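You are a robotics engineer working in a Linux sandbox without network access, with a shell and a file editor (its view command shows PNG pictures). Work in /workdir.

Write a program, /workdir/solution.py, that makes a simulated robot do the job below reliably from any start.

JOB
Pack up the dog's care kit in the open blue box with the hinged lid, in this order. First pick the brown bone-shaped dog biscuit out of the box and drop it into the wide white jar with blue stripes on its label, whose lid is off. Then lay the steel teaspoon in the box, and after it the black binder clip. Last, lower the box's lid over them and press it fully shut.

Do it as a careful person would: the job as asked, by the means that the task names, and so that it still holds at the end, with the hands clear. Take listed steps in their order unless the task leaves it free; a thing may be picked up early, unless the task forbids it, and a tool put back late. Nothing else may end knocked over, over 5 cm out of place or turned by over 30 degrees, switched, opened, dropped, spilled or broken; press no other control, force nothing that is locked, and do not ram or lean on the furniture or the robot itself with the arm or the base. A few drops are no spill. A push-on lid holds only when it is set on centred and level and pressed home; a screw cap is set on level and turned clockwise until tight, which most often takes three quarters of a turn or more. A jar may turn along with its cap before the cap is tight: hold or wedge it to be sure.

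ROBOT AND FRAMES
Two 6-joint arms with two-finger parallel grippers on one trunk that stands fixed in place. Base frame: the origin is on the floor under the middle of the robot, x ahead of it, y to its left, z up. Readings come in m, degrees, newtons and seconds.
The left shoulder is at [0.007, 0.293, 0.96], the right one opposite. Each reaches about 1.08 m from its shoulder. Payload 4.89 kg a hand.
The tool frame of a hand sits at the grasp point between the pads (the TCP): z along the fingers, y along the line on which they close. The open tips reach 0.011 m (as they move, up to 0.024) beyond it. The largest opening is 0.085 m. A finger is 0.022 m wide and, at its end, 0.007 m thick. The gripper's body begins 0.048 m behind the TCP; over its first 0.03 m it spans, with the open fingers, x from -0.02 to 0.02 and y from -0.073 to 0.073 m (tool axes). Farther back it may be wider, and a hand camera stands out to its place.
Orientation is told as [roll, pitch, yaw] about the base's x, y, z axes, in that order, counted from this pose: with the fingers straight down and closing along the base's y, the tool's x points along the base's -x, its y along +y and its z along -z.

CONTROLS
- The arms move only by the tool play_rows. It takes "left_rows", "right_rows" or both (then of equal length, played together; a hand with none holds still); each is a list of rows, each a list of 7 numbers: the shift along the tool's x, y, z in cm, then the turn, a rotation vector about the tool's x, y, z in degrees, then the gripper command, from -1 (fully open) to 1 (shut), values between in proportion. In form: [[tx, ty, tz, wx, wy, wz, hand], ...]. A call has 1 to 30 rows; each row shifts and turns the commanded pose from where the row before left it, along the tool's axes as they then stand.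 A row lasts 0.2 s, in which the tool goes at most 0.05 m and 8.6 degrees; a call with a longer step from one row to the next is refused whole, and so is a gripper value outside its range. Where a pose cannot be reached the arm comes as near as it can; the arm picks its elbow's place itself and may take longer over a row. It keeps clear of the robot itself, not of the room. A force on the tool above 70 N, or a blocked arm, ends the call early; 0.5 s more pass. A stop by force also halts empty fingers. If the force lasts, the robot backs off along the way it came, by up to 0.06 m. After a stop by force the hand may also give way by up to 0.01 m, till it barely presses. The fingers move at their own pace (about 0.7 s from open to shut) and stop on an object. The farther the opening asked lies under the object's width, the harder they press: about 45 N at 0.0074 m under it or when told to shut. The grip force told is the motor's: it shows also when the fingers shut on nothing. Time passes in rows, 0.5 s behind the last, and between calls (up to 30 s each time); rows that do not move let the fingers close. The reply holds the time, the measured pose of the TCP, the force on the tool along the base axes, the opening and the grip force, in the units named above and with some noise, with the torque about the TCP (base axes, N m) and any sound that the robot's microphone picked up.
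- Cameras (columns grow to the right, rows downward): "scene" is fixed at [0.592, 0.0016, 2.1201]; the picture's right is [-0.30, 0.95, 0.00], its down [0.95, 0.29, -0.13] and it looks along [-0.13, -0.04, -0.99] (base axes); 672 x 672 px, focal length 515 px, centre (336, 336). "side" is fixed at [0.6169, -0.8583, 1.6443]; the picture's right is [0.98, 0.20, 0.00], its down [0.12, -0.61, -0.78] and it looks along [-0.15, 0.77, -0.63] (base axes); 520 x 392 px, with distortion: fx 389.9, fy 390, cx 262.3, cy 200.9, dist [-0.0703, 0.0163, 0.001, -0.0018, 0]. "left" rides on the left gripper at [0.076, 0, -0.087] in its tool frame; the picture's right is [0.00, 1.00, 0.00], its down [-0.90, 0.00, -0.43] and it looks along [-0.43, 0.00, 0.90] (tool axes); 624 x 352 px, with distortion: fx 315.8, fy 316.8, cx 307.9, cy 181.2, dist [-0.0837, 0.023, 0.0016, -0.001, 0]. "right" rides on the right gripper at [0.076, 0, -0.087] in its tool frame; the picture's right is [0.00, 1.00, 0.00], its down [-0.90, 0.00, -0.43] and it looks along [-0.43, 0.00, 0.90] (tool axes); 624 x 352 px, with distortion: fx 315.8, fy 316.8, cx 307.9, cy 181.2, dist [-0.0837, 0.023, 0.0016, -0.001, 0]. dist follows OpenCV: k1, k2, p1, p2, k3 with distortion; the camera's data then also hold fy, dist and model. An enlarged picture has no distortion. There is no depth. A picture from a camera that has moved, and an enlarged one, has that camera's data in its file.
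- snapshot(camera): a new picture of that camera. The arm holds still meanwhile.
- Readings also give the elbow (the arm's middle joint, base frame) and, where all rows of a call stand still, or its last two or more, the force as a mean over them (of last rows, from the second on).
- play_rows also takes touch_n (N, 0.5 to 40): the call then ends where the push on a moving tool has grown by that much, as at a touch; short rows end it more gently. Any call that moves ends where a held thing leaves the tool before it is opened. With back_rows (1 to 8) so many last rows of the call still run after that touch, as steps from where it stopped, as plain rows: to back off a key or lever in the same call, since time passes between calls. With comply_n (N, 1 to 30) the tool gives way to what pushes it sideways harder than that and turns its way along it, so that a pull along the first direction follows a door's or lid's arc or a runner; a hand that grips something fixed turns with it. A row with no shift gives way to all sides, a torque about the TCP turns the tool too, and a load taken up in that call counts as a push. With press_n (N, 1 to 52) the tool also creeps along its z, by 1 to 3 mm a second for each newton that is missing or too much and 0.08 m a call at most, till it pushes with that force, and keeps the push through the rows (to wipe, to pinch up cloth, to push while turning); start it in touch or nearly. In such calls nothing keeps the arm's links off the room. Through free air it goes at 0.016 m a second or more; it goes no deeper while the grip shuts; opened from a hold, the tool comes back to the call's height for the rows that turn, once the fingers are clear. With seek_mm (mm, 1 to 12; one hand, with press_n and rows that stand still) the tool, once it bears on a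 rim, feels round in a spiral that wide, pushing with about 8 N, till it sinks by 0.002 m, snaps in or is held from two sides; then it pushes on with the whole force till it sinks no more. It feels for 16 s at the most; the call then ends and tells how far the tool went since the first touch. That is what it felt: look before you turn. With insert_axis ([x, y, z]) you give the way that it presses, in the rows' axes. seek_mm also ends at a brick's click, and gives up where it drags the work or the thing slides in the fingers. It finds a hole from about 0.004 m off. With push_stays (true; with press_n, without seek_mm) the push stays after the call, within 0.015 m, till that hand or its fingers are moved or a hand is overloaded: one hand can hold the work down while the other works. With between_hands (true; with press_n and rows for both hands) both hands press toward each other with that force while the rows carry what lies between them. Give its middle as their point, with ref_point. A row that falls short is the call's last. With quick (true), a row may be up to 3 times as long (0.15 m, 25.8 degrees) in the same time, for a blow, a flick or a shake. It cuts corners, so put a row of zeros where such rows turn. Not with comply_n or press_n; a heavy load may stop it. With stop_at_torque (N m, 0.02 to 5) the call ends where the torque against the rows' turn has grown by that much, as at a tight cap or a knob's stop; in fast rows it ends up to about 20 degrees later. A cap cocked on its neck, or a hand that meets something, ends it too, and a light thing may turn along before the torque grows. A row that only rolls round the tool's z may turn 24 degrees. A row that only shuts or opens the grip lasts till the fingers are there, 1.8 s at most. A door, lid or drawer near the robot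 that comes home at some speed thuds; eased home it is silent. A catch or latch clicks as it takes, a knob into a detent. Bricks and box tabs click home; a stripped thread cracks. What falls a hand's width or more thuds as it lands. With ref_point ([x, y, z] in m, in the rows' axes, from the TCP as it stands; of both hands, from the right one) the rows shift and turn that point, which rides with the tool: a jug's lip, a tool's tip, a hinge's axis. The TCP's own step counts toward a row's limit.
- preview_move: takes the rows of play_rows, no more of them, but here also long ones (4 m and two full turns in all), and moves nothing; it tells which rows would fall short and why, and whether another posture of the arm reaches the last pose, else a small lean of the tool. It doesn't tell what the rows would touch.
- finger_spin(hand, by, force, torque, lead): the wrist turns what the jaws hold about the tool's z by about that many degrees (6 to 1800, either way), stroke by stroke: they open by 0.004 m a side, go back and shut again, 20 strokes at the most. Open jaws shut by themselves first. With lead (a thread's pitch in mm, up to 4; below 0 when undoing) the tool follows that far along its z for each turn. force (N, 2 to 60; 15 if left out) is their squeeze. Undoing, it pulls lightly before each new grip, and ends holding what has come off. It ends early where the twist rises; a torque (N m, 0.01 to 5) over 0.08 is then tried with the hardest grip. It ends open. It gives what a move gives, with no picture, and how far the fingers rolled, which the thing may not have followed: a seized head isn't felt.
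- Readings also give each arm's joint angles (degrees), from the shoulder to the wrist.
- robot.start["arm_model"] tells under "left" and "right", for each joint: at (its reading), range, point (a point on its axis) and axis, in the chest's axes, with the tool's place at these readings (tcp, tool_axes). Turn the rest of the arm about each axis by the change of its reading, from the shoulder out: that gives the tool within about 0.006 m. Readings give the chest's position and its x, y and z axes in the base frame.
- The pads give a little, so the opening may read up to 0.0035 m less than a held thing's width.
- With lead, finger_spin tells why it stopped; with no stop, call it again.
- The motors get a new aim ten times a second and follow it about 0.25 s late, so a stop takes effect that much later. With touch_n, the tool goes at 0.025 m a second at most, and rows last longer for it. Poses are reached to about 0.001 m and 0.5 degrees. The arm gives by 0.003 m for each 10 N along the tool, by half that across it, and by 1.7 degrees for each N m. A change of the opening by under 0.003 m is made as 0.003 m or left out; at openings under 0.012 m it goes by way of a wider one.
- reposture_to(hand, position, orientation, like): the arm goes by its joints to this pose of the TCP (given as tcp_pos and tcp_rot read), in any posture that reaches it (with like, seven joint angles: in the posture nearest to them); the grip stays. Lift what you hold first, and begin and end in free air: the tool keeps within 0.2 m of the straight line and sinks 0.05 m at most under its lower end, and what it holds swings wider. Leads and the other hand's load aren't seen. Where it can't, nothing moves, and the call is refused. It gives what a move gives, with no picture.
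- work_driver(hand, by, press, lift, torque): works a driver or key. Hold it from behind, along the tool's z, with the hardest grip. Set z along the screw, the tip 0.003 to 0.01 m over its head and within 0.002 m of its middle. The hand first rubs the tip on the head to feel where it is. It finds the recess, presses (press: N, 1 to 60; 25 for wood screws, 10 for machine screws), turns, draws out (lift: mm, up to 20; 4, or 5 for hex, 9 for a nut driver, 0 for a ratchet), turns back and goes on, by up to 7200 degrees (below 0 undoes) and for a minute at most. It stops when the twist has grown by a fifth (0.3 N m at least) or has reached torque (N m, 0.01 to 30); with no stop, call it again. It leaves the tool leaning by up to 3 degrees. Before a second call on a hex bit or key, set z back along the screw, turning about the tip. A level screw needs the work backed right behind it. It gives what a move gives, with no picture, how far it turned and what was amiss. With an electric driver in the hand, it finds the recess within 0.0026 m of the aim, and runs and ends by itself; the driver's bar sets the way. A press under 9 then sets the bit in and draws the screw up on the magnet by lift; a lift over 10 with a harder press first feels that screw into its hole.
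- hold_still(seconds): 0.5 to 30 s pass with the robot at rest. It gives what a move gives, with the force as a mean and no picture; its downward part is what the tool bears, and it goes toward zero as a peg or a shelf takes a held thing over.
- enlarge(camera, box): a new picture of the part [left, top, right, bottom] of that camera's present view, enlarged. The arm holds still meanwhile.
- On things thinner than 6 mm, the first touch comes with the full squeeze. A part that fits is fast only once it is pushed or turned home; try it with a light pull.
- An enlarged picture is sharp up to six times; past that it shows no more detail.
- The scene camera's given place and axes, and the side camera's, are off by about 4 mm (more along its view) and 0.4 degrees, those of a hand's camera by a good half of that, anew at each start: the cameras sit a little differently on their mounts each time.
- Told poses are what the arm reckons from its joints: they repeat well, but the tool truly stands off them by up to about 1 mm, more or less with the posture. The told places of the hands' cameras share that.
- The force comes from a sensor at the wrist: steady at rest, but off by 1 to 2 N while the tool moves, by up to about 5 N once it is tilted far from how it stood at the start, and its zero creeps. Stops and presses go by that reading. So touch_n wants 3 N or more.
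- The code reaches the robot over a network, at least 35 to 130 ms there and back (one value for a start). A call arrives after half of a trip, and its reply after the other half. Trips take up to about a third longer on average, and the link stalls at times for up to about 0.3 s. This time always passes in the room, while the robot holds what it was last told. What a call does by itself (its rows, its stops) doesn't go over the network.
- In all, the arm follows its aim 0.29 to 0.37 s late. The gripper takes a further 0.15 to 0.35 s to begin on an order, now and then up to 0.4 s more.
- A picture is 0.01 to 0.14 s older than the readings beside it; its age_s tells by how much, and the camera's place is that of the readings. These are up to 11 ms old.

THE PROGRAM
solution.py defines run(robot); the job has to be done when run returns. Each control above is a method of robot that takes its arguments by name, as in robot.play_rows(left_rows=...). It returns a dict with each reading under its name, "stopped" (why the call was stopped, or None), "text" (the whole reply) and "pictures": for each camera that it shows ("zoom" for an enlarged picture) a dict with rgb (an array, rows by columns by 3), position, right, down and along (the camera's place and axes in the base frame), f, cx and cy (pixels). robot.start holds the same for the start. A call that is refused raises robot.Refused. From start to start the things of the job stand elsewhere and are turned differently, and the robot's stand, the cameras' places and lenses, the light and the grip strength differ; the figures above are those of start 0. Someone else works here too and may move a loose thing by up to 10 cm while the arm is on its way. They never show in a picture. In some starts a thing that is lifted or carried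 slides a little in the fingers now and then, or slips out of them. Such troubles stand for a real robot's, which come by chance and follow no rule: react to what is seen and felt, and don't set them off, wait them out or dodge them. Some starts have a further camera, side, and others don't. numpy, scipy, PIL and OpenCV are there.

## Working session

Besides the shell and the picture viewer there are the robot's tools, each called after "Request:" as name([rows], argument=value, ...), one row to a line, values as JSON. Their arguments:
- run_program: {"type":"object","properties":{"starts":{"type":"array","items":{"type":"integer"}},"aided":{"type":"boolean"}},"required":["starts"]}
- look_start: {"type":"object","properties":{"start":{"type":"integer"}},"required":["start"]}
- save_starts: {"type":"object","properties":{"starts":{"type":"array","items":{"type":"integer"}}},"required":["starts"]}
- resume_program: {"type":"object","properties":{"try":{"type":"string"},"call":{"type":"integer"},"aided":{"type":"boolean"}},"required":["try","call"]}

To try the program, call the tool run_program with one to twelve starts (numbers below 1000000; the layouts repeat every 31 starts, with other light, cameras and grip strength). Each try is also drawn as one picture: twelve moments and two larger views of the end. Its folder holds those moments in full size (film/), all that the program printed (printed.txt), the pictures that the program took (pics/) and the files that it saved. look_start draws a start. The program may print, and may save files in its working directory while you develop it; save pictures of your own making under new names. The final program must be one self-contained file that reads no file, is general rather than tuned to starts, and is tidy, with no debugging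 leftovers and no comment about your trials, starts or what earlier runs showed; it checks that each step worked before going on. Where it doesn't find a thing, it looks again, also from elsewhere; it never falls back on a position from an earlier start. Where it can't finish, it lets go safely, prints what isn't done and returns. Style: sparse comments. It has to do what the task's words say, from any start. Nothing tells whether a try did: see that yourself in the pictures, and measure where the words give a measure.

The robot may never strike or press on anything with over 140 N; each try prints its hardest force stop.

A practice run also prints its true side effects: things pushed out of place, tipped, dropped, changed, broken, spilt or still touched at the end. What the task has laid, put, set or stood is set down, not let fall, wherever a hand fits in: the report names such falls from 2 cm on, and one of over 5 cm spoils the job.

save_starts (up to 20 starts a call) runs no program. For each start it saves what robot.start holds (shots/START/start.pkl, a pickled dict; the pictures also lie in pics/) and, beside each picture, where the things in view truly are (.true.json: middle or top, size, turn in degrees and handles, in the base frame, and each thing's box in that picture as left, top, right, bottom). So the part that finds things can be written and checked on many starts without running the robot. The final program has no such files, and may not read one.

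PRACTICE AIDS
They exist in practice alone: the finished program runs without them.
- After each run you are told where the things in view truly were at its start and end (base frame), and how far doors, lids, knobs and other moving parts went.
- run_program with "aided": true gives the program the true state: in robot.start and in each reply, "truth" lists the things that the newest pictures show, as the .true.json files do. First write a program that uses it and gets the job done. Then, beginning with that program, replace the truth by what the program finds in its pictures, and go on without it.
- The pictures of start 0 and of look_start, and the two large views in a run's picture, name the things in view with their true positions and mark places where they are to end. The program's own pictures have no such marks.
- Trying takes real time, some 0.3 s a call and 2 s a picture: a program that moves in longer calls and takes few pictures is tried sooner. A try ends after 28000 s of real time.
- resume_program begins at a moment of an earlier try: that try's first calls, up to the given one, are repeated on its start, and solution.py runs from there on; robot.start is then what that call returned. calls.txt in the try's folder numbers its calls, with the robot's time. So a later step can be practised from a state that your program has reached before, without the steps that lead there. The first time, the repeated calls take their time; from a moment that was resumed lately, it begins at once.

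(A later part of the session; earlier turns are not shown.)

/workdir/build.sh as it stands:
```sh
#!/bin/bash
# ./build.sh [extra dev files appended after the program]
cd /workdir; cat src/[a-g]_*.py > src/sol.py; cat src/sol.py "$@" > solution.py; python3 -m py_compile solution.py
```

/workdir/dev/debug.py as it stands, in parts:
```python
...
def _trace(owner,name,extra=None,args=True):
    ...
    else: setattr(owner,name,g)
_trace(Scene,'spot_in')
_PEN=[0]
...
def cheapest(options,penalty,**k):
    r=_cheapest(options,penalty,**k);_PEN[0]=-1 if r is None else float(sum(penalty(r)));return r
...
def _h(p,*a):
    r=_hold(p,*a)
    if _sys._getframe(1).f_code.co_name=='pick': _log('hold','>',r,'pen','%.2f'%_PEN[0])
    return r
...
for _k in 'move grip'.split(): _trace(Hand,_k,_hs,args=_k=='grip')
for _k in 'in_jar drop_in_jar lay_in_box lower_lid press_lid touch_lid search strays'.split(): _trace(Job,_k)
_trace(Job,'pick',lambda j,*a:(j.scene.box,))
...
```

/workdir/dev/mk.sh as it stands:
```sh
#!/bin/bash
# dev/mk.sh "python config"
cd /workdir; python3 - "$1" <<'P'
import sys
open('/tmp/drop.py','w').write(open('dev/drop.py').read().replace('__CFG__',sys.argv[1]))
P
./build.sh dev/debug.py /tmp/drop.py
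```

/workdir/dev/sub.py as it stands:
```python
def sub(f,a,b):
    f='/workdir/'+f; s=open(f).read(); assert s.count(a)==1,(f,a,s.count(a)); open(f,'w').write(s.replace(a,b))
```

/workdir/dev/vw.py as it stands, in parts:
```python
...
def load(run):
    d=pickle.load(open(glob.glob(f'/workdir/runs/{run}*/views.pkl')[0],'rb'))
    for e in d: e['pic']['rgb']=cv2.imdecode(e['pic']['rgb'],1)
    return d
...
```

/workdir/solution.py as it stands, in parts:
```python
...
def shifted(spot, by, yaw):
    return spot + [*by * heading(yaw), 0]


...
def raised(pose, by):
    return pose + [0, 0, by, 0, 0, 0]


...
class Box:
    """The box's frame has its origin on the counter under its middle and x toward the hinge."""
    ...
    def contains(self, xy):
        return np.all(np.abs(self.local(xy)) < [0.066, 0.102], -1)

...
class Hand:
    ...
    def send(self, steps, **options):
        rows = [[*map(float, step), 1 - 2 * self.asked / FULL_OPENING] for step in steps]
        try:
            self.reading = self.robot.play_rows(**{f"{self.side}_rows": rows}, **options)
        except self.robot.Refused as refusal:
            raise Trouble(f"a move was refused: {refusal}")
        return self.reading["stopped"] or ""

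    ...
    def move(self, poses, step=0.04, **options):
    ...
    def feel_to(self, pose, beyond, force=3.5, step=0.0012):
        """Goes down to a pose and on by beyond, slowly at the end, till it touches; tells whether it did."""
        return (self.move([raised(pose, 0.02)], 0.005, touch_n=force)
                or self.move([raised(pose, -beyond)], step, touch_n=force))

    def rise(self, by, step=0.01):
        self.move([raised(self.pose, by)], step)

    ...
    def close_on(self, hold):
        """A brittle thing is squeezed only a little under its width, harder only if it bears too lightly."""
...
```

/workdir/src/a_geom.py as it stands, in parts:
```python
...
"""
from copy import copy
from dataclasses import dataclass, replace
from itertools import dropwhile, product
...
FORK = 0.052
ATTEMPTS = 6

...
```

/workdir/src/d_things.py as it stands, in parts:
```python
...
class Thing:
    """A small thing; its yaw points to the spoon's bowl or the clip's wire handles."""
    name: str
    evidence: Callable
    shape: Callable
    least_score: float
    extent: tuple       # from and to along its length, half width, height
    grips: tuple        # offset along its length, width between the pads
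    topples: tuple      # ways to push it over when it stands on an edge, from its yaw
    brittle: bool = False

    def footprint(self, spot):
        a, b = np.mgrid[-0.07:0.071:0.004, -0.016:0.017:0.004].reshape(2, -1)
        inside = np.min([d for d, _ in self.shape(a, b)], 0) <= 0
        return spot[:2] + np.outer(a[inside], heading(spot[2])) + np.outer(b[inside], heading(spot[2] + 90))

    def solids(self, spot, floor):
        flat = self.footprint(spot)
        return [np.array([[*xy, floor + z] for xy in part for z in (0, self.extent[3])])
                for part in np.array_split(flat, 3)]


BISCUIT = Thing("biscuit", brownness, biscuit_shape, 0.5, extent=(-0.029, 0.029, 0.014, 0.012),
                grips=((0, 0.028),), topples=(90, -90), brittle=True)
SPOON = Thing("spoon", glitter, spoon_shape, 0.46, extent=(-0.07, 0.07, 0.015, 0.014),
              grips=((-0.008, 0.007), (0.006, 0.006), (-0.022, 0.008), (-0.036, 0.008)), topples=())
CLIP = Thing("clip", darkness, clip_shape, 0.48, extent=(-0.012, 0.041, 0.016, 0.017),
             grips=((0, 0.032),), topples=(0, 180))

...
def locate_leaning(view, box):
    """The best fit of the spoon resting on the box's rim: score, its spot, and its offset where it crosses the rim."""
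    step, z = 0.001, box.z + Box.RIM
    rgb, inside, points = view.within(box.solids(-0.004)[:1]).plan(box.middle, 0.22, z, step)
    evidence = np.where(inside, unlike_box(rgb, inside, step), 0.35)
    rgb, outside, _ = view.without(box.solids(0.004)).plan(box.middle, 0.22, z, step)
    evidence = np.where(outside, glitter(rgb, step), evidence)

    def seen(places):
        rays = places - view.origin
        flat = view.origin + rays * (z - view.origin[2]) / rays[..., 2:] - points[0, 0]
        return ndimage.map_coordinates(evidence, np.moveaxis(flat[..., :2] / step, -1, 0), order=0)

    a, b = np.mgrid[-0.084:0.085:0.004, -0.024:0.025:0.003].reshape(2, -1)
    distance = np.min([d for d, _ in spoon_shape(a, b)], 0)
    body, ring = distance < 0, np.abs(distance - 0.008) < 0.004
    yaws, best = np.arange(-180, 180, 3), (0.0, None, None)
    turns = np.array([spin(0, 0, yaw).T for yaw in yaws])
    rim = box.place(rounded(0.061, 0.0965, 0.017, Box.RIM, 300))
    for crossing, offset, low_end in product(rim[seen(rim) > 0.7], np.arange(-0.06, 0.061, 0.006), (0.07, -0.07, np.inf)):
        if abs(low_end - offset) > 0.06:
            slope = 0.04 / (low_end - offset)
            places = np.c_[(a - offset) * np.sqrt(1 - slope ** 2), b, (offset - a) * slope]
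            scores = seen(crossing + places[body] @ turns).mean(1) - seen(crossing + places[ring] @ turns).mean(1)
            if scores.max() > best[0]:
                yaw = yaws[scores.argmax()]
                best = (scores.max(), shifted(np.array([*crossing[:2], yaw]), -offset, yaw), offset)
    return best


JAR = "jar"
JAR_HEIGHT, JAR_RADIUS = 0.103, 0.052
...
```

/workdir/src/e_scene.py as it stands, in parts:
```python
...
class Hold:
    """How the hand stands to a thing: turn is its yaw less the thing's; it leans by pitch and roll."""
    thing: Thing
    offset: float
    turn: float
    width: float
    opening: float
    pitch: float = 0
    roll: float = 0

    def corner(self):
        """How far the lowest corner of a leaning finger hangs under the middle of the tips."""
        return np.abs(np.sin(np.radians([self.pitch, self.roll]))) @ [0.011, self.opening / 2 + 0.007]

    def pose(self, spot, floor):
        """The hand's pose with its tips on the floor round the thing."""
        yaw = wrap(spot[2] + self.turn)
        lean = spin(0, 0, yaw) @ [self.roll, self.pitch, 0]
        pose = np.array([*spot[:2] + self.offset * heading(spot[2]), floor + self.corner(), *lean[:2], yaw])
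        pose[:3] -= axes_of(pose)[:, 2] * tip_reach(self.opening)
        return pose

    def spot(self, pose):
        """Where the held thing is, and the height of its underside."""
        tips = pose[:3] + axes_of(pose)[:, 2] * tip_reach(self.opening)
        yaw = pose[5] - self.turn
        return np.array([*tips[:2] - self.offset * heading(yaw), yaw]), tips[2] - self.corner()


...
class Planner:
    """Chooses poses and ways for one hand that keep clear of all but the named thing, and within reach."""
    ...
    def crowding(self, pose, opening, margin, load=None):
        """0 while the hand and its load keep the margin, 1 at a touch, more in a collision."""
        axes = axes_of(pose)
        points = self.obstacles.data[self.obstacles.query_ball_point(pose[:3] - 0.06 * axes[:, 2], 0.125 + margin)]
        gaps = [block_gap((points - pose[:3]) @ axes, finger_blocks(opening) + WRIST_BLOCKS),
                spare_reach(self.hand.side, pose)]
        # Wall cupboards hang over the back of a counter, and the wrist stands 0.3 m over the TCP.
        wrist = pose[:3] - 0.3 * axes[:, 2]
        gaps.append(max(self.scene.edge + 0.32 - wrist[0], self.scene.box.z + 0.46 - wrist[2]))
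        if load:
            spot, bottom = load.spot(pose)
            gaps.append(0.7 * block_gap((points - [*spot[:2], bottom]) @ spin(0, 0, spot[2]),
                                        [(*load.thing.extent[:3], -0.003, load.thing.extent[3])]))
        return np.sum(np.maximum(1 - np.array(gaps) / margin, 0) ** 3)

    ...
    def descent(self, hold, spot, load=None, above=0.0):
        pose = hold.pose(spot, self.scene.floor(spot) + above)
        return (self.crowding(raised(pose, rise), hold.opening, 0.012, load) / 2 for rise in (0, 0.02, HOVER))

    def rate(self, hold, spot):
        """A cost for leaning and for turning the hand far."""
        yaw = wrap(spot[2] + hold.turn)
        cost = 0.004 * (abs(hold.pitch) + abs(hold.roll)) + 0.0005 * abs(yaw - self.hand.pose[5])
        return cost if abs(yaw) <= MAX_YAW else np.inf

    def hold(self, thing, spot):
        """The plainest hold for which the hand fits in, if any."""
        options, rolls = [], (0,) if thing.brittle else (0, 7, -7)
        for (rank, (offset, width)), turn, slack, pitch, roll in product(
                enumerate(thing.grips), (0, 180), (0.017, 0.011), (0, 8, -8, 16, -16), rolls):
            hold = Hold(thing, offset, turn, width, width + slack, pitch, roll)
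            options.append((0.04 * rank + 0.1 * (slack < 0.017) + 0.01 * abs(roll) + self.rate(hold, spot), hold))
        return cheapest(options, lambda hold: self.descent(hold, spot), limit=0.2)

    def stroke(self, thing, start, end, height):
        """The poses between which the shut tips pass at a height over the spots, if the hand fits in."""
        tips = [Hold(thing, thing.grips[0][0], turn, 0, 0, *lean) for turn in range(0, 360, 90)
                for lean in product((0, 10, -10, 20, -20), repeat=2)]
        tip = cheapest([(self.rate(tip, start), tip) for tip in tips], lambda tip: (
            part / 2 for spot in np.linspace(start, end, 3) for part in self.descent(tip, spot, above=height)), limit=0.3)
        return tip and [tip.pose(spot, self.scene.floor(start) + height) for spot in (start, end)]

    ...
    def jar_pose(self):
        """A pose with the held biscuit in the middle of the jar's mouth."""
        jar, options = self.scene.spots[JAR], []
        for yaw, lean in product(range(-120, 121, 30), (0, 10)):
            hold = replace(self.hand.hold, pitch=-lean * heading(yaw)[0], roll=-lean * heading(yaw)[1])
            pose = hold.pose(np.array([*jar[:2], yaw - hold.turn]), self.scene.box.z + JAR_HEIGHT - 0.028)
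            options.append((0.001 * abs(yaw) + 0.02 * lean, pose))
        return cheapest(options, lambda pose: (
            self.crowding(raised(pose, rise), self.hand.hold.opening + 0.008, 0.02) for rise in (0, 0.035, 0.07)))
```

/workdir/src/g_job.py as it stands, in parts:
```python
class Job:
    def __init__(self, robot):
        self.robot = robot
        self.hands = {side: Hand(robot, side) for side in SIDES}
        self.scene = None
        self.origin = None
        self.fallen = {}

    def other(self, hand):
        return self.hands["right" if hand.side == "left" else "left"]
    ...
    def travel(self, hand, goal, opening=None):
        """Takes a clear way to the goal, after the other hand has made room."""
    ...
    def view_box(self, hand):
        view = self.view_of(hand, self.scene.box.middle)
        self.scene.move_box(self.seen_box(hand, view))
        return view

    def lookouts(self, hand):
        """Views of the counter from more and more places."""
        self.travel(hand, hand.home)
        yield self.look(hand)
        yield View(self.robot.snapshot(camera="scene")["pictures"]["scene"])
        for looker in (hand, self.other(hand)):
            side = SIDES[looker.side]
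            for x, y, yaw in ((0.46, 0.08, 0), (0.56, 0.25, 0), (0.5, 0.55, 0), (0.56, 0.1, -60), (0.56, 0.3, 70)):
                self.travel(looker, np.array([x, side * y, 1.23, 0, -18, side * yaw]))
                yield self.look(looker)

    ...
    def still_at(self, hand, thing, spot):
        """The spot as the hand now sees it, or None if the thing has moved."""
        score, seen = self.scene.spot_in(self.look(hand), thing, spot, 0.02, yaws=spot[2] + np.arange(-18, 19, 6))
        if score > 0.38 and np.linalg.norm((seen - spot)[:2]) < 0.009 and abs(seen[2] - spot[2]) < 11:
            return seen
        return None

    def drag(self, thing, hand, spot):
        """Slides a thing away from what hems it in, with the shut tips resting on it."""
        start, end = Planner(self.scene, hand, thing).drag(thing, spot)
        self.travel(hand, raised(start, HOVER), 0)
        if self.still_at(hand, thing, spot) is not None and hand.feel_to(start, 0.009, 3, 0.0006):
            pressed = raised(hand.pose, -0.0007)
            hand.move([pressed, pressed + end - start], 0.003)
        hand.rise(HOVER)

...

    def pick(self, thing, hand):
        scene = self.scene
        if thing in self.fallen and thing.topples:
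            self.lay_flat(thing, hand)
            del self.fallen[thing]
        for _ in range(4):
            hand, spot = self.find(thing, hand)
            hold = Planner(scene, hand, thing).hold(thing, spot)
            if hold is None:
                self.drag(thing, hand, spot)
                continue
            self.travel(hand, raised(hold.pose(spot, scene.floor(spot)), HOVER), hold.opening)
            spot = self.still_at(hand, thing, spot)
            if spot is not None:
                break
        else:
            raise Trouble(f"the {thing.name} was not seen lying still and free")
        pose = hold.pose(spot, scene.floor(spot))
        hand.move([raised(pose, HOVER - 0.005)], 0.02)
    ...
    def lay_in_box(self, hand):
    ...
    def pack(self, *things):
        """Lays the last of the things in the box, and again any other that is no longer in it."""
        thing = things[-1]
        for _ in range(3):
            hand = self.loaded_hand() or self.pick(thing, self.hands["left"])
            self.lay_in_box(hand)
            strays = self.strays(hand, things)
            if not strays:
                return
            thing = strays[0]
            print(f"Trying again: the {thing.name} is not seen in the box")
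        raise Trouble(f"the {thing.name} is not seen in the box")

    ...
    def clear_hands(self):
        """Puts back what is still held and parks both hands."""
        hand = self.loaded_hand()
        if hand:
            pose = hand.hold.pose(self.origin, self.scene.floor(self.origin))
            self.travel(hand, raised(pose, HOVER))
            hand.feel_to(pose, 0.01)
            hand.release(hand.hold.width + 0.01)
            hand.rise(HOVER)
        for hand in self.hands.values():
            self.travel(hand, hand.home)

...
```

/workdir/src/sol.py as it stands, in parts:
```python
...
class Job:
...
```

```bash
cd /workdir && python3 - <<'P'
import sys; sys.path.insert(0,'dev')
from sub import sub
sub('src/d_things.py','''    """The best fit of the spoon resting on the box's rim: score, its spot, and its offset where it crosses the rim."""''',
'''    """The best fit of the spoon resting on the box's rim: score, spot, and the offset of a part just over the rim."""''')
sub('src/d_things.py','''    for crossing, offset, low_end in product(rim[seen(rim) > 0.7], np.arange(-0.06, 0.061, 0.006), (0.07, -0.07, np.inf)):
        if abs(low_end - offset) > 0.06:
            slope = 0.04 / (low_end - offset)
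''','''    for crossing, offset, foot in product(rim[seen(rim) > 0.7], np.arange(-0.06, 0.061, 0.006), (0.07, -0.07, np.inf)):
        if abs(foot - offset) > 0.06:
            slope = Box.RIM / (foot - offset)
''')
sub('src/d_things.py','''                yaw = yaws[scores.argmax()]
                best = (scores.max(), shifted(np.array([*crossing[:2], yaw]), -offset, yaw), offset)
''','''                yaw = yaws[scores.argmax()]
                best = (scores.max(), shifted(np.r_[crossing[:2], yaw], -offset, yaw), offset - 0.008 * np.sign(slope))
''')
sub('src/d_things.py','''    grips: tuple        # offset along its length, width between the pads
    topples: tuple      # ways to push it over when it stands on an edge, from its yaw
''','''    grips: tuple        # offset along its length, width between the pads, turn (0 across it, 90 end to end)
    topples: tuple = ()  # ways to push it over when it stands on an edge, from its yaw
    seat: float = 0     # offset at which the shut tips get a purchase on it
''')
sub('src/d_things.py','grips=((0, 0.028),), topples','grips=((0, 0.028, 0), (0, 0.058, 90)), topples')
sub('src/d_things.py','grips=((-0.008, 0.007), (0.006, 0.006), (-0.022, 0.008), (-0.036, 0.008)), topples=())','grips=((-0.008, 0.007, 0), (0.006, 0.006, 0), (-0.022, 0.008, 0), (-0.036, 0.008, 0)), seat=0.047)')
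sub('src/d_things.py','grips=((0, 0.032),), topples','grips=((0, 0.032, 0), (0.0145, 0.053, 90)), topples')
sub('src/e_scene.py','''    roll: float = 0

''','''    roll: float = 0
    droop: float = 0

''')
sub('src/e_scene.py','[(*load.thing.extent[:3], -0.003, load.thing.extent[3])]))','[(*load.thing.extent[:3], -0.003 - load.droop, load.thing.extent[3])]))')
sub('src/e_scene.py','''    def hold(self, thing, spot):
        """The plainest hold for which the hand fits in, if any."""
        options, rolls = [], (0,) if thing.brittle else (0, 7, -7)
        for (rank, (offset, width)), turn, slack, pitch, roll in product(
                enumerate(thing.grips), (0, 180), (0.017, 0.011), (0, 8, -8, 16, -16), rolls):
            hold = Hold(thing, offset, turn, width, width + slack, pitch, roll)
            options.append((0.04 * rank + 0.1 * (slack < 0.017) + 0.01 * abs(roll) + self.rate(hold, spot), hold))
        return cheapest(options, lambda hold: self.descent(hold, spot), limit=0.2)
''','''    def hold(self, thing, spot, grips=None, above=0.0):
        """The plainest hold for which the hand fits in, if any."""
        options, rolls = [], (0,) if thing.brittle else (0, 7, -7)
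        for (rank, (offset, width, turn)), flip, slack, pitch, roll in product(
                enumerate(grips or thing.grips), (0, 180), (0.017, 0.011), (0, 8, -8, 16, -16, 26, -26), rolls):
            hold = Hold(thing, offset, turn + flip, width, width + slack, pitch, roll)
            cost = 0.04 * rank + 0.002 * turn + 0.1 * (slack < 0.017) + 0.01 * abs(roll) + 0.2 * (abs(pitch) > 16)
            options.append((cost + self.rate(hold, spot), hold))
        return cheapest(options, lambda hold: self.descent(hold, spot, above=above), limit=0.2)
''')
sub('src/e_scene.py','Hold(thing, thing.grips[0][0], turn, 0, 0, *lean)','Hold(thing, thing.seat, turn, 0, 0, *lean)')
sub('src/e_scene.py','''        """A pose with the held biscuit in the middle of the jar's mouth."""
        jar, options = self.scene.spots[JAR], []
''','''        """A pose with the held biscuit in the middle of the jar's mouth, or just over it if the grip is too wide."""
        jar, options = self.scene.spots[JAR], []
        z = self.scene.box.z + JAR_HEIGHT + (0.004 if self.hand.hold.width > 0.04 else -0.028)
''')
sub('src/e_scene.py','yaw - hold.turn]), self.scene.box.z + JAR_HEIGHT - 0.028)','yaw - hold.turn]), z)')
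sub('src/g_job.py','''        if self.still_at(hand, thing, spot) is not None and hand.feel_to(start, 0.009, 3, 0.0006):
            pressed = raised(hand.pose, -0.0007)
            hand.move([pressed, pressed + end - start], 0.003)
''','''        if self.still_at(hand, thing, spot) is not None and hand.feel_to(start, 0.014, 3, 0.0006):
            pressed = raised(hand.pose, -0.0006 if thing.brittle else -0.002)
            hand.move([pressed], 0.001)
            hand.move([pressed + end - start], 0.002, touch_n=3 if thing.brittle else 12)
''')
sub('src/g_job.py','''    def pick(self, thing, hand):
        scene = self.scene
        if thing in self.fallen and thing.topples:
''','''    def take_off_rim(self, hand):
        """Takes the spoon if it has fallen across the rim; tells whether it had."""
        scene = self.scene
        score, spot, offset = locate_leaning(self.view_box(hand), scene.box)
        grip = (offset, 0.029 if score and offset > 0.02 else 0.008, 0)
        hold = score > 0.5 and Planner(scene, hand, SPOON).hold(SPOON, spot, [grip], Box.RIM + 0.012)
        if hold:
            pose = hold.pose(spot, scene.box.z + Box.RIM + 0.003)
            self.travel(hand, raised(pose, 0.06), hold.opening)
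            hand.move([pose], 0.003, touch_n=3.5)
            hand.close_on(replace(hold, droop=Box.RIM))
            scene.spots.pop(SPOON, None)
            hand.rise(0.06)
        return bool(hold)

    def pick(self, thing, hand):
        """Gives the hand that has taken the thing, or None if it lies in its place where no hand fits."""
        scene = self.scene
        if thing in self.fallen and thing is SPOON and self.take_off_rim(hand):
            return hand
        if thing in self.fallen and thing.topples:
''')
sub('src/g_job.py','''            if hold is None:
                self.drag''','''            if hold is None and thing is not BISCUIT and scene.box.contains(thing.footprint(spot)).all():
                return None
            if hold is None:
                self.drag''')
sub('src/g_job.py','''            self.lay_in_box(hand)
            strays = self.strays(hand, things)
''','''            if hand:
                self.lay_in_box(hand)
            strays = self.strays(hand or self.hands["left"], things)
''')
sub('src/g_job.py','''            thing = strays[0]
''','''            thing = strays[0]
            self.fallen[thing] = self.scene.spots.get(thing, self.origin)
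''')
sub('dev/debug.py',"'in_jar drop_in_jar","'take_off_rim in_jar drop_in_jar")
sub('dev/debug.py',"_trace(Scene,'spot_in')","_trace(Scene,'spot_in');_trace(globals(),'locate_leaning',args=False)")
sub('dev/debug.py',"f_code.co_name=='pick'","f_code.co_name in('pick','take_off_rim')")
P
grep -n INJECT runs/026_start6[3-6]/log.txt; grep -nE " (9[0-9]|3[5-9]|26[3-8])\.[0-9] s" runs/026_start6[3-6]/calls.txt | tr '\n' ' ' | sed 's/runs\/026_start//g; s/\/calls.txt:[0-9]*//g; s/play_rows/p/g;s/snapshot/s/g'; sed -n 1305,1322p solution.py; cat /tmp/drop.py | head -12; ls dev
```

```text
runs/026_start64/log.txt:44:43 INJECT [.6186 -.1190 1.0724 -0 0 1]
runs/026_start64/log.txt:159:171 INJECT [.6011 .0695 1.0253 0 0 -69]
runs/026_start64/log.txt:246:264 INJECT [.5920 .0419 1.0078 0 -0 -52]
runs/026_start65/log.txt:96:92 INJECT [.5939 .0826 1.0103 0 0 69]
runs/026_start66/log.txt:42:36 INJECT [.6660 -.3238 1.0740 0 0 24]
63:21 35.0 s p 63:22 35.1 s s 63:23 36.4 s p 63:24 39.8 s p 63:49 90.3 s p 63:50 93.5 s p 63:51 95.1 s p 63:52 95.2 s s 64:22 35.8 s p 64:23 37.2 s p 64:24 39.1 s p 64:49 90.1 s p 64:50 90.2 s s 64:51 93.0 s p 64:52 94.5 s p 64:53 94.7 s s 64:54 96.0 s p 64:55 97.8 s p 64:140 264.3 s p 64:141 266.6 s p 64:142 268.9 s p 65:24 35.2 s p 65:25 39.2 s p 65:26 39.3 s s 65:52 90.4 s p 65:53 91.8 s p 65:54 93.4 s p 65:55 96.0 s p 65:56 97.6 s p 65:57 97.7 s s 65:119 264.0 s p 65:120 264.1 s s 65:121 268.2 s p 66:23 36.0 s p 66:24 37.4 s p 66:25 38.7 s p 66:48 92.5 s p 66:49 97.1 s p 66:50 98.8 s p 66:115 264.9 s p 66:116 266.4 s p 66:117 266.4 s s 

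# ---- test only: lets go of the load once per thing, at a chosen distance from the goal, and can skip steps
_DROP={'spoon':None,'clip':None,'biscuit':None}
_SKIP=[]
exec(r'''
import random as _r
_i2=Job.__init__
def _i3(j,r):
    _i2(j,r); g=_r.Random(int(1e4*r.start['left_tcp_pos'][0]+1e5*r.start['left_tcp_pos'][1]))
    _DROP.update(spoon=g.uniform(0.07,0.14),clip=g.uniform(0.05,0.13),biscuit=g.choice([None,g.uniform(0.03,0.16)])); print(_DROP)
Job.__init__=_i3
common.py
data.py
debug.py
drop.py
e1.py
e2.py
e3.py
e4.py
e5.py
e6.py
ev.py
lean.py
lib0.py
mk.sh
mont.py
o1.py
sub.py
tab.py
vw.py
```

```bash
cd /workdir && cat > dev/fallen.sh <<'E'
#!/bin/bash
# dev/fallen.sh THING x y yaw "skip list": resume config with a thing marked as fallen
dev/mk.sh "
_i2=Job.__init__
def _i3(j,r):
    _i2(j,r); j.fallen[$1]=j.origin=np.array([$2,$3,$4.])
Job.__init__=_i3
_sv=Job.survey
def _s2(j):
    _sv(j); j.scene.spots.update(j.fallen); Job.survey=_sv
Job.survey=_s2
_SKIP=[$5]
$6"
E
chmod +x dev/fallen.sh; dev/fallen.sh SPOON 0.55 0.01 -85 "'move_biscuit','shut_lid'" "
_pk2=Job.pack
Job.pack=lambda j,*t: _pk2(j,*t) if len(t)==1 else None"; grep -vE 'route|vantage' runs/026_start63/log.txt | grep -B3 -A6 "slipped" | cut -c1-120; sed -n 44,52p runs/026_start63/calls.txt
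```

```text
85 berth > [.5531 -.0877 270] pen 0.01
85 low_road > [.6513 .1169 .9645 0 -0 -81] pen 0.01
85 move > False L [.6513 .1169 .9645 0 -0 -81] op .0068 34 Fz -.8000
90 move RAISED the spoon slipped out of the fingers
90 lay_in_box RAISED the spoon slipped out of the fingers
94 move > False L [.5534 .0010 1.0587 0 0 -0] op .0160 .1000 Fz -.7000
95 grip .0520 > None L [.5533 .0010 1.0585 0 0 0] op .0520 0 Fz -.8000
95 LOOK 14 left S(0.552 0.013 0.957 -85.0 33)
95 spot_in v14 spoon [.5531 .0011 -88] .1200 > (.4183,[.5711 .0371 82]) [2s]
101 move > False L [.4189 .3499 1.2699 -0 -15 -0] op .0520 0 Fz -.3000
101 LOOK 15 left
44 80.7 s snapshot
45 82.3 s play_rows
46 83.7 s play_rows
47 85.1 s play_rows
48 88.9 s play_rows
49 90.3 s play_rows
50 93.5 s play_rows
51 95.1 s play_rows
52 95.2 s snapshot
```

Request:
resume_program(try="026_start63", call=51, aided=true)

```text
start 63: the program ran to its end; ended at 148 s after 27 calls; force stops 0; side effects: none; picture: runs/027_start63/film.png
truly, at the start (base frame, m): dog biscuit middle [0.57, -0.09, 0.925], turned 0.0 degrees; chew jar middle [0.481, -0.339, 0.966], turned -118.0 degrees; teaspoon middle [0.652, 0.11, 0.922], turned -81.0 degrees; lunch box top [0.57, -0.09, 0.919], turned -90.0 degrees; bag clip middle [0.586, 0.261, 0.923], turned 81.0 degrees; lunch box lid middle [0.682, -0.09, 1.025], turned to 105.0 degrees (shut 0.0, open 105.0); lunch box middle [0.57, -0.09, 0.936], turned -90.0 degrees; supplement bottle middle [0.74, 0.25, 0.957], turned -20.0 degrees
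truly, at the end (base frame, m): dog biscuit middle [0.477, -0.335, 0.925], turned 1.0 degrees; chew jar middle [0.481, -0.339, 0.966], turned -118.0 degrees; teaspoon middle [0.553, -0.085, 0.926], turned -90.0 degrees; lunch box top [0.57, -0.09, 0.919], turned -90.0 degrees; bag clip middle [0.586, 0.261, 0.923], turned 81.0 degrees; lunch box lid middle [0.682, -0.09, 1.025], turned to 105.0 degrees (shut 0.0, open 105.0); treat pouch middle [0.585, 0.58, 1.005], turned -40.0 degrees; lid middle [0.7, 0.51, 1.014], turned 60.0 degrees; supplement bottle middle [0.725, 0.39, 0.965], turned -10.0 degrees; pill vial middle [0.7, 0.51, 0.966], turned 60.0 degrees
truly, parts that move: lunch box lid turns from 0 (shut) to 105 (open) degrees: 105 at the start, 105 to 105 on the way, 105 at the end; pill drawer slides from 0 (shut) to 410 (open) mm: 0 at the start, 0 to 0 on the way, 0 at the end; turntable tray turns from 0 (shut) to 360 (open) degrees: 0 at the start, 0 to 0 on the way, 0 at the end
Done: the biscuit is in the jar, the spoon and the clip are in the box, and its lid is shut.
```

Request:
resume_program(try="026_start65", call=56, aided=true)

```text
start 65: the program ran to its end; ended at 150 s after 28 calls; force stops 0; side effects: none; picture: runs/028_start65/film.png
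truly, at the start (base frame, m): dog biscuit middle [0.62, 0.01, 0.925], turned 0.0 degrees; chew jar middle [0.654, -0.277, 0.966], turned -115.0 degrees; teaspoon middle [0.59, 0.192, 0.922], turned 41.0 degrees; lunch box top [0.62, 0.01, 0.919], turned -90.0 degrees; bag clip middle [0.654, 0.308, 0.923], turned -20.0 degrees; lunch box lid middle [0.732, 0.01, 1.025], turned to 105.0 degrees (shut 0.0, open 105.0)
truly, at the end (base frame, m): dog biscuit middle [0.652, -0.278, 0.925], turned 0.0 degrees; chew jar middle [0.654, -0.277, 0.966], turned -115.0 degrees; teaspoon middle [0.615, 0.01, 0.926], turned 70.0 degrees; lunch box top [0.621, 0.01, 0.919], turned -90.0 degrees; bag clip middle [0.654, 0.308, 0.923], turned -20.0 degrees; lunch box lid middle [0.732, 0.009, 1.025], turned to 105.0 degrees (shut 0.0, open 105.0)
truly, parts that move: lunch box lid turns from 0 (shut) to 105 (open) degrees: 105 at the start, 105 to 105 on the way, 105 at the end; pill drawer slides from 0 (shut) to 410 (open) mm: 0 at the start, 0 to 0 on the way, 0 at the end
Done: the biscuit is in the jar, the spoon and the clip are in the box, and its lid is shut.
```

```bash
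cd /workdir && grep -vE 'route|vantage' runs/028_start65/log.txt | cut -c1-130 | sed -n '6,40p'; dev/fallen.sh BISCUIT 0.666 -0.324 22 "'shut_lid'" "
Job.pack=lambda j,*t: None"
```

```text
102 fit_box > (Box(0.6224 0.0112 0.9117 0.4 104.5),.9624)
102 fit_box > (Box(0.6225 0.0112 0.9117 0.4 104.4),.9624)
105 grip .0520 > None L [.4200 .3499 1.2705 0 -15 -0] op .0525 .1000 Fz .2000
109 move > False L [.6230 .0112 1.0569 -0 0 0] op .0525 0 Fz 1
109 LOOK 2 left X(0.620 0.010 0.937 -90.0 0)
109 LOOK 3 right
109 fit_box > (Box(0.6198 0.0112 0.9117 0.3 104.4),.9640)
109 locate_leaning > (.6353,[.5987 .1289 63],-.0320)
109 hold > Hold(off -0.032 t0 op 0.025 p0 r0) pen 0.00
112 grip .0250 > None L [.6226 .0114 1.0565 -0 0 0] op .0252 0 Fz .6000
114 move > False L [.5844 .0999 1.0420 -0 -0 63] op .0252 .1000 Fz .3000
119 move > True L [.5841 .0998 .9821 -0 0 63] op .0252 0 Fz 1.5000
121 grip 0 > None L [.5840 .0999 .9825 0 0 63] op .0084 37 Fz 2
124 move > False L [.5838 .0998 1.0421 -0 0 63] op .0084 36 Fz -.7000
124 take_off_rim L > True
124 pick spoon L > L Box(0.6198 0.0112 0.9117 0.3 104.4)
124 berth > [.6018 .0111 90] pen 0.02
126 move > False L [.6023 -.0208 .9995 0 -0 90] op .0084 37 Fz .7000
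126 LOOK 4 left S(0.602 0.010 0.968 88.0 32) X(0.621 0.010 0.937 -90.0 0)
126 check_load L v4 > None Hold(off -0.032 t0 op 0.008 p0 r0)
126 LOOK 5 right S(0.602 0.011 0.968 88.0 32)
126 fit_box > (Box(0.6209 0.0095 0.9117 -0.7 104.4),.9528)
126 berth > [.6029 .0097 89] pen 0.02
128 move > False L [.6025 -.0222 .9957 0 0 89] op .0084 37 Fz .3000
130 move > True L [.6027 -.0219 .9696 -0 -0 89] op .0027 31 Fz .2000
134 move > True L [.6026 -.0221 .9433 0 0 89] op .0024 31 Fz 2.3
135 move > False L [.6026 -.0221 .9443 0 0 89] op .0024 31 Fz .7000
137 grip .0170 > None L [.6026 -.0221 .9444 0 0 89] op .0168 0 Fz .9000
138 move > False L [.6025 -.0221 .9939 -0 0 89] op .0168 0 Fz .1000
138 lay_in_box L > None
142 move > False L [.6207 .0099 1.0567 -0 -0 0] op .0168 0 Fz .2000
143 grip .0520 > None L [.6207 .0098 1.0565 -0 -0 0] op .0519 .1000 Fz -.2000
143 LOOK 6 left S(0.615 0.010 0.926 70.0 18)
143 LOOK 7 right
143 fit_box > (Box(0.6203 0.0109 0.9117 -0.2 104.4),.9722)
```

Request:
resume_program(try="026_start66", call=25, aided=true)

```text
start 66: the program ran to its end; ended at 94 s after 36 calls; force stops 0; side effects: none; picture: runs/029_start66/film.png
truly, at the start (base frame, m): dog biscuit middle [0.62, -0.04, 0.925], turned 0.0 degrees; chew jar middle [0.677, -0.393, 0.966], turned -85.0 degrees; teaspoon middle [0.552, 0.219, 0.922], turned 56.0 degrees; lunch box top [0.62, -0.04, 0.919], turned -90.0 degrees; bag clip middle [0.685, 0.415, 0.923], turned -60.0 degrees; lunch box lid middle [0.732, -0.04, 1.025], turned to 105.0 degrees (shut 0.0, open 105.0); lunch box middle [0.62, -0.04, 0.936], turned -90.0 degrees
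truly, at the end (base frame, m): dog biscuit middle [0.676, -0.395, 0.925], turned 89.0 degrees; chew jar middle [0.677, -0.393, 0.966], turned -85.0 degrees; teaspoon middle [0.552, 0.219, 0.922], turned 56.0 degrees; lunch box top [0.62, -0.04, 0.919], turned -90.0 degrees; bag clip middle [0.685, 0.415, 0.923], turned -60.0 degrees; lunch box lid middle [0.732, -0.04, 1.025], turned to 105.0 degrees (shut 0.0, open 105.0)
truly, parts that move: lunch box lid turns from 0 (shut) to 105 (open) degrees: 105 at the start, 105 to 105 on the way, 105 at the end; pill drawer slides from 0 (shut) to 410 (open) mm: 0 at the start, 0 to 0 on the way, 0 at the end
Done: the biscuit is in the jar, the spoon and the clip are in the box, and its lid is shut.
```

```bash
cd /workdir && grep -vE 'route|vantage' runs/029_start66/log.txt | cut -c1-130 | grep -A22 "hold >" | head -32; dev/fallen.sh CLIP 0.592 0.042 -232 "'move_biscuit','shut_lid'" "
_pk2=Job.pack
def _p3(j,*t):
    j.scene.spots[SPOON]=np.array([.5954,-.0443,70])
    if len(t)==2: _pk2(j,*t)
Job.pack=_p3"
```

```text
57 hold > Hold(off 0.000 t90 op 0.075 p-26 r0) pen 0.01
62 move > False R [.6647 -.3175 .9748 -24 -10 -67] op .0524 0 Fz .3000
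63 grip .0750 > None R [.6646 -.3175 .9746 -24 -10 -67] op .0752 0 Fz .3000
63 LOOK 8 right
63 spot_in v8 biscuit [.6670 -.3240 -158] .0200 > (.6392,[.6660 -.3230 -160])
64 move > False R [.6642 -.3165 .9695 -24 -9 -71] op .0752 0 Fz .3000
66 move > False R [.6642 -.3178 .9496 -24 -9 -71] op .0752 0 Fz .3000
70 move > True R [.6639 -.3163 .9328 -24 -9 -71] op .0752 .6000 Fz .8000
71 move > False R [.6636 -.3164 .9383 -24 -9 -71] op .0752 .2000 Fz .3000
71 LOOK 9 right
71 spot_in v9 biscuit [.6660 -.3230 -160] .0120 > (.5762,[.6640 -.3220 -164])
73 grip .0560 > None R [.6637 -.3164 .9386 -24 -9 -71] op .0580 8.6 Fz .1000
75 move > False R [.6637 -.3164 .9635 -24 -9 -71] op .0580 7.7 Fz -.3000
75 pick biscuit R > R Box(0.6215 -0.0415 0.9146 0.0 102.8) [2s]
75 jar_pose > [.6755 -.3970 1.0411 0 0 0] pen 0.00
75 low_road > [.6637 -.3164 .9635 -24 -9 -71] pen 0.00
75 move > False R [.6637 -.3164 .9635 -24 -9 -71] op .0580 7.7 Fz -.3000
80 move > False R [.6752 -.3962 1.1061 0 -0 0] op .0580 7 Fz -.4000
80 LOOK 10 right B(0.676 -0.397 1.085 91.0 25)
80 check_load R v10 > None Hold(off -0.001 t90 op 0.058 p-26 r0)
80 spot_in v10 jar [.6755 -.3970 0] .1200 > (.6219,[.6740 -.3955 0])
80 jar_pose > [.6740 -.3945 1.0411 0 0 0] pen 0.00
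81 move > False R [.6739 -.3951 1.0914 -0 -0 -0] op .0580 7.4 Fz 0
```

Request:
resume_program(try="026_start64", call=142, aided=true)

```text
start 64: the program ran to its end; ended at 310 s after 19 calls; force stops 0; side effects: bag clip was dropped, not set down; bag clip was let fall 5 cm into its place; picture: runs/030_start64/film.png
truly, at the start (base frame, m): dog biscuit middle [0.62, -0.04, 0.925], turned 0.0 degrees; chew jar middle [0.627, -0.244, 0.966], turned -101.0 degrees; teaspoon middle [0.682, 0.179, 0.922], turned 168.0 degrees; lunch box top [0.62, -0.04, 0.919], turned -90.0 degrees; bag clip middle [0.509, 0.371, 0.923], turned 128.0 degrees; lunch box lid middle [0.732, -0.04, 1.025], turned to 105.0 degrees (shut 0.0, open 105.0)
truly, at the end (base frame, m): dog biscuit middle [0.626, -0.244, 0.925], turned 0.0 degrees; chew jar middle [0.627, -0.244, 0.966], turned -101.0 degrees; teaspoon middle [0.596, -0.043, 0.926], turned 69.0 degrees; lunch box top [0.62, -0.043, 0.919], turned -90.0 degrees; bag clip middle [0.576, -0.004, 0.927], turned 162.0 degrees; lunch box lid middle [0.732, -0.043, 1.025], turned to 105.0 degrees (shut 0.0, open 105.0)
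truly, parts that move: lunch box lid turns from 0 (shut) to 105 (open) degrees: 105 at the start, 105 to 105 on the way, 105 at the end; pill drawer slides from 0 (shut) to 410 (open) mm: 0 at the start, 0 to 0 on the way, 0 at the end; battery drawer slides from 0 (shut) to 410 (open) mm: 0 at the start, 0 to 0 on the way, 0 at the end
Done: the biscuit is in the jar, the spoon and the clip are in the box, and its lid is shut.
```

```bash
cd /workdir && python3 - <<'P'
import sys; sys.path.insert(0,'dev')
from sub import sub
sub('src/g_job.py','''            hold = Planner(scene, hand, thing).hold(thing, spot)
            if hold is None and thing is not BISCUIT and scene.box.contains(thing.footprint(spot)).all():
                return None
''','''            if thing is not BISCUIT and scene.box.contains(thing.footprint(spot)).all():
                self.goes_in_box[thing] += 1
                if self.goes_in_box[thing] > 3:
                    return None
            hold = Planner(scene, hand, thing).hold(thing, spot)
''')
sub('src/g_job.py','''"""Gives the hand that has taken the thing, or None if it lies in its place where no hand fits."""''','''"""Gives the hand that has taken the thing; None if it has fallen into its place and cannot be laid anew."""''')
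sub('src/g_job.py','''        self.fallen = {}
''','''        self.fallen = {}
        self.goes_in_box = Counter()
''')
sub('src/a_geom.py','from copy import copy\n','from collections import Counter\nfrom copy import copy\n')
sub('src/a_geom.py','ATTEMPTS = 6','ATTEMPTS = 8')
P
./build.sh dev/debug.py
```

```text
(no output)
```

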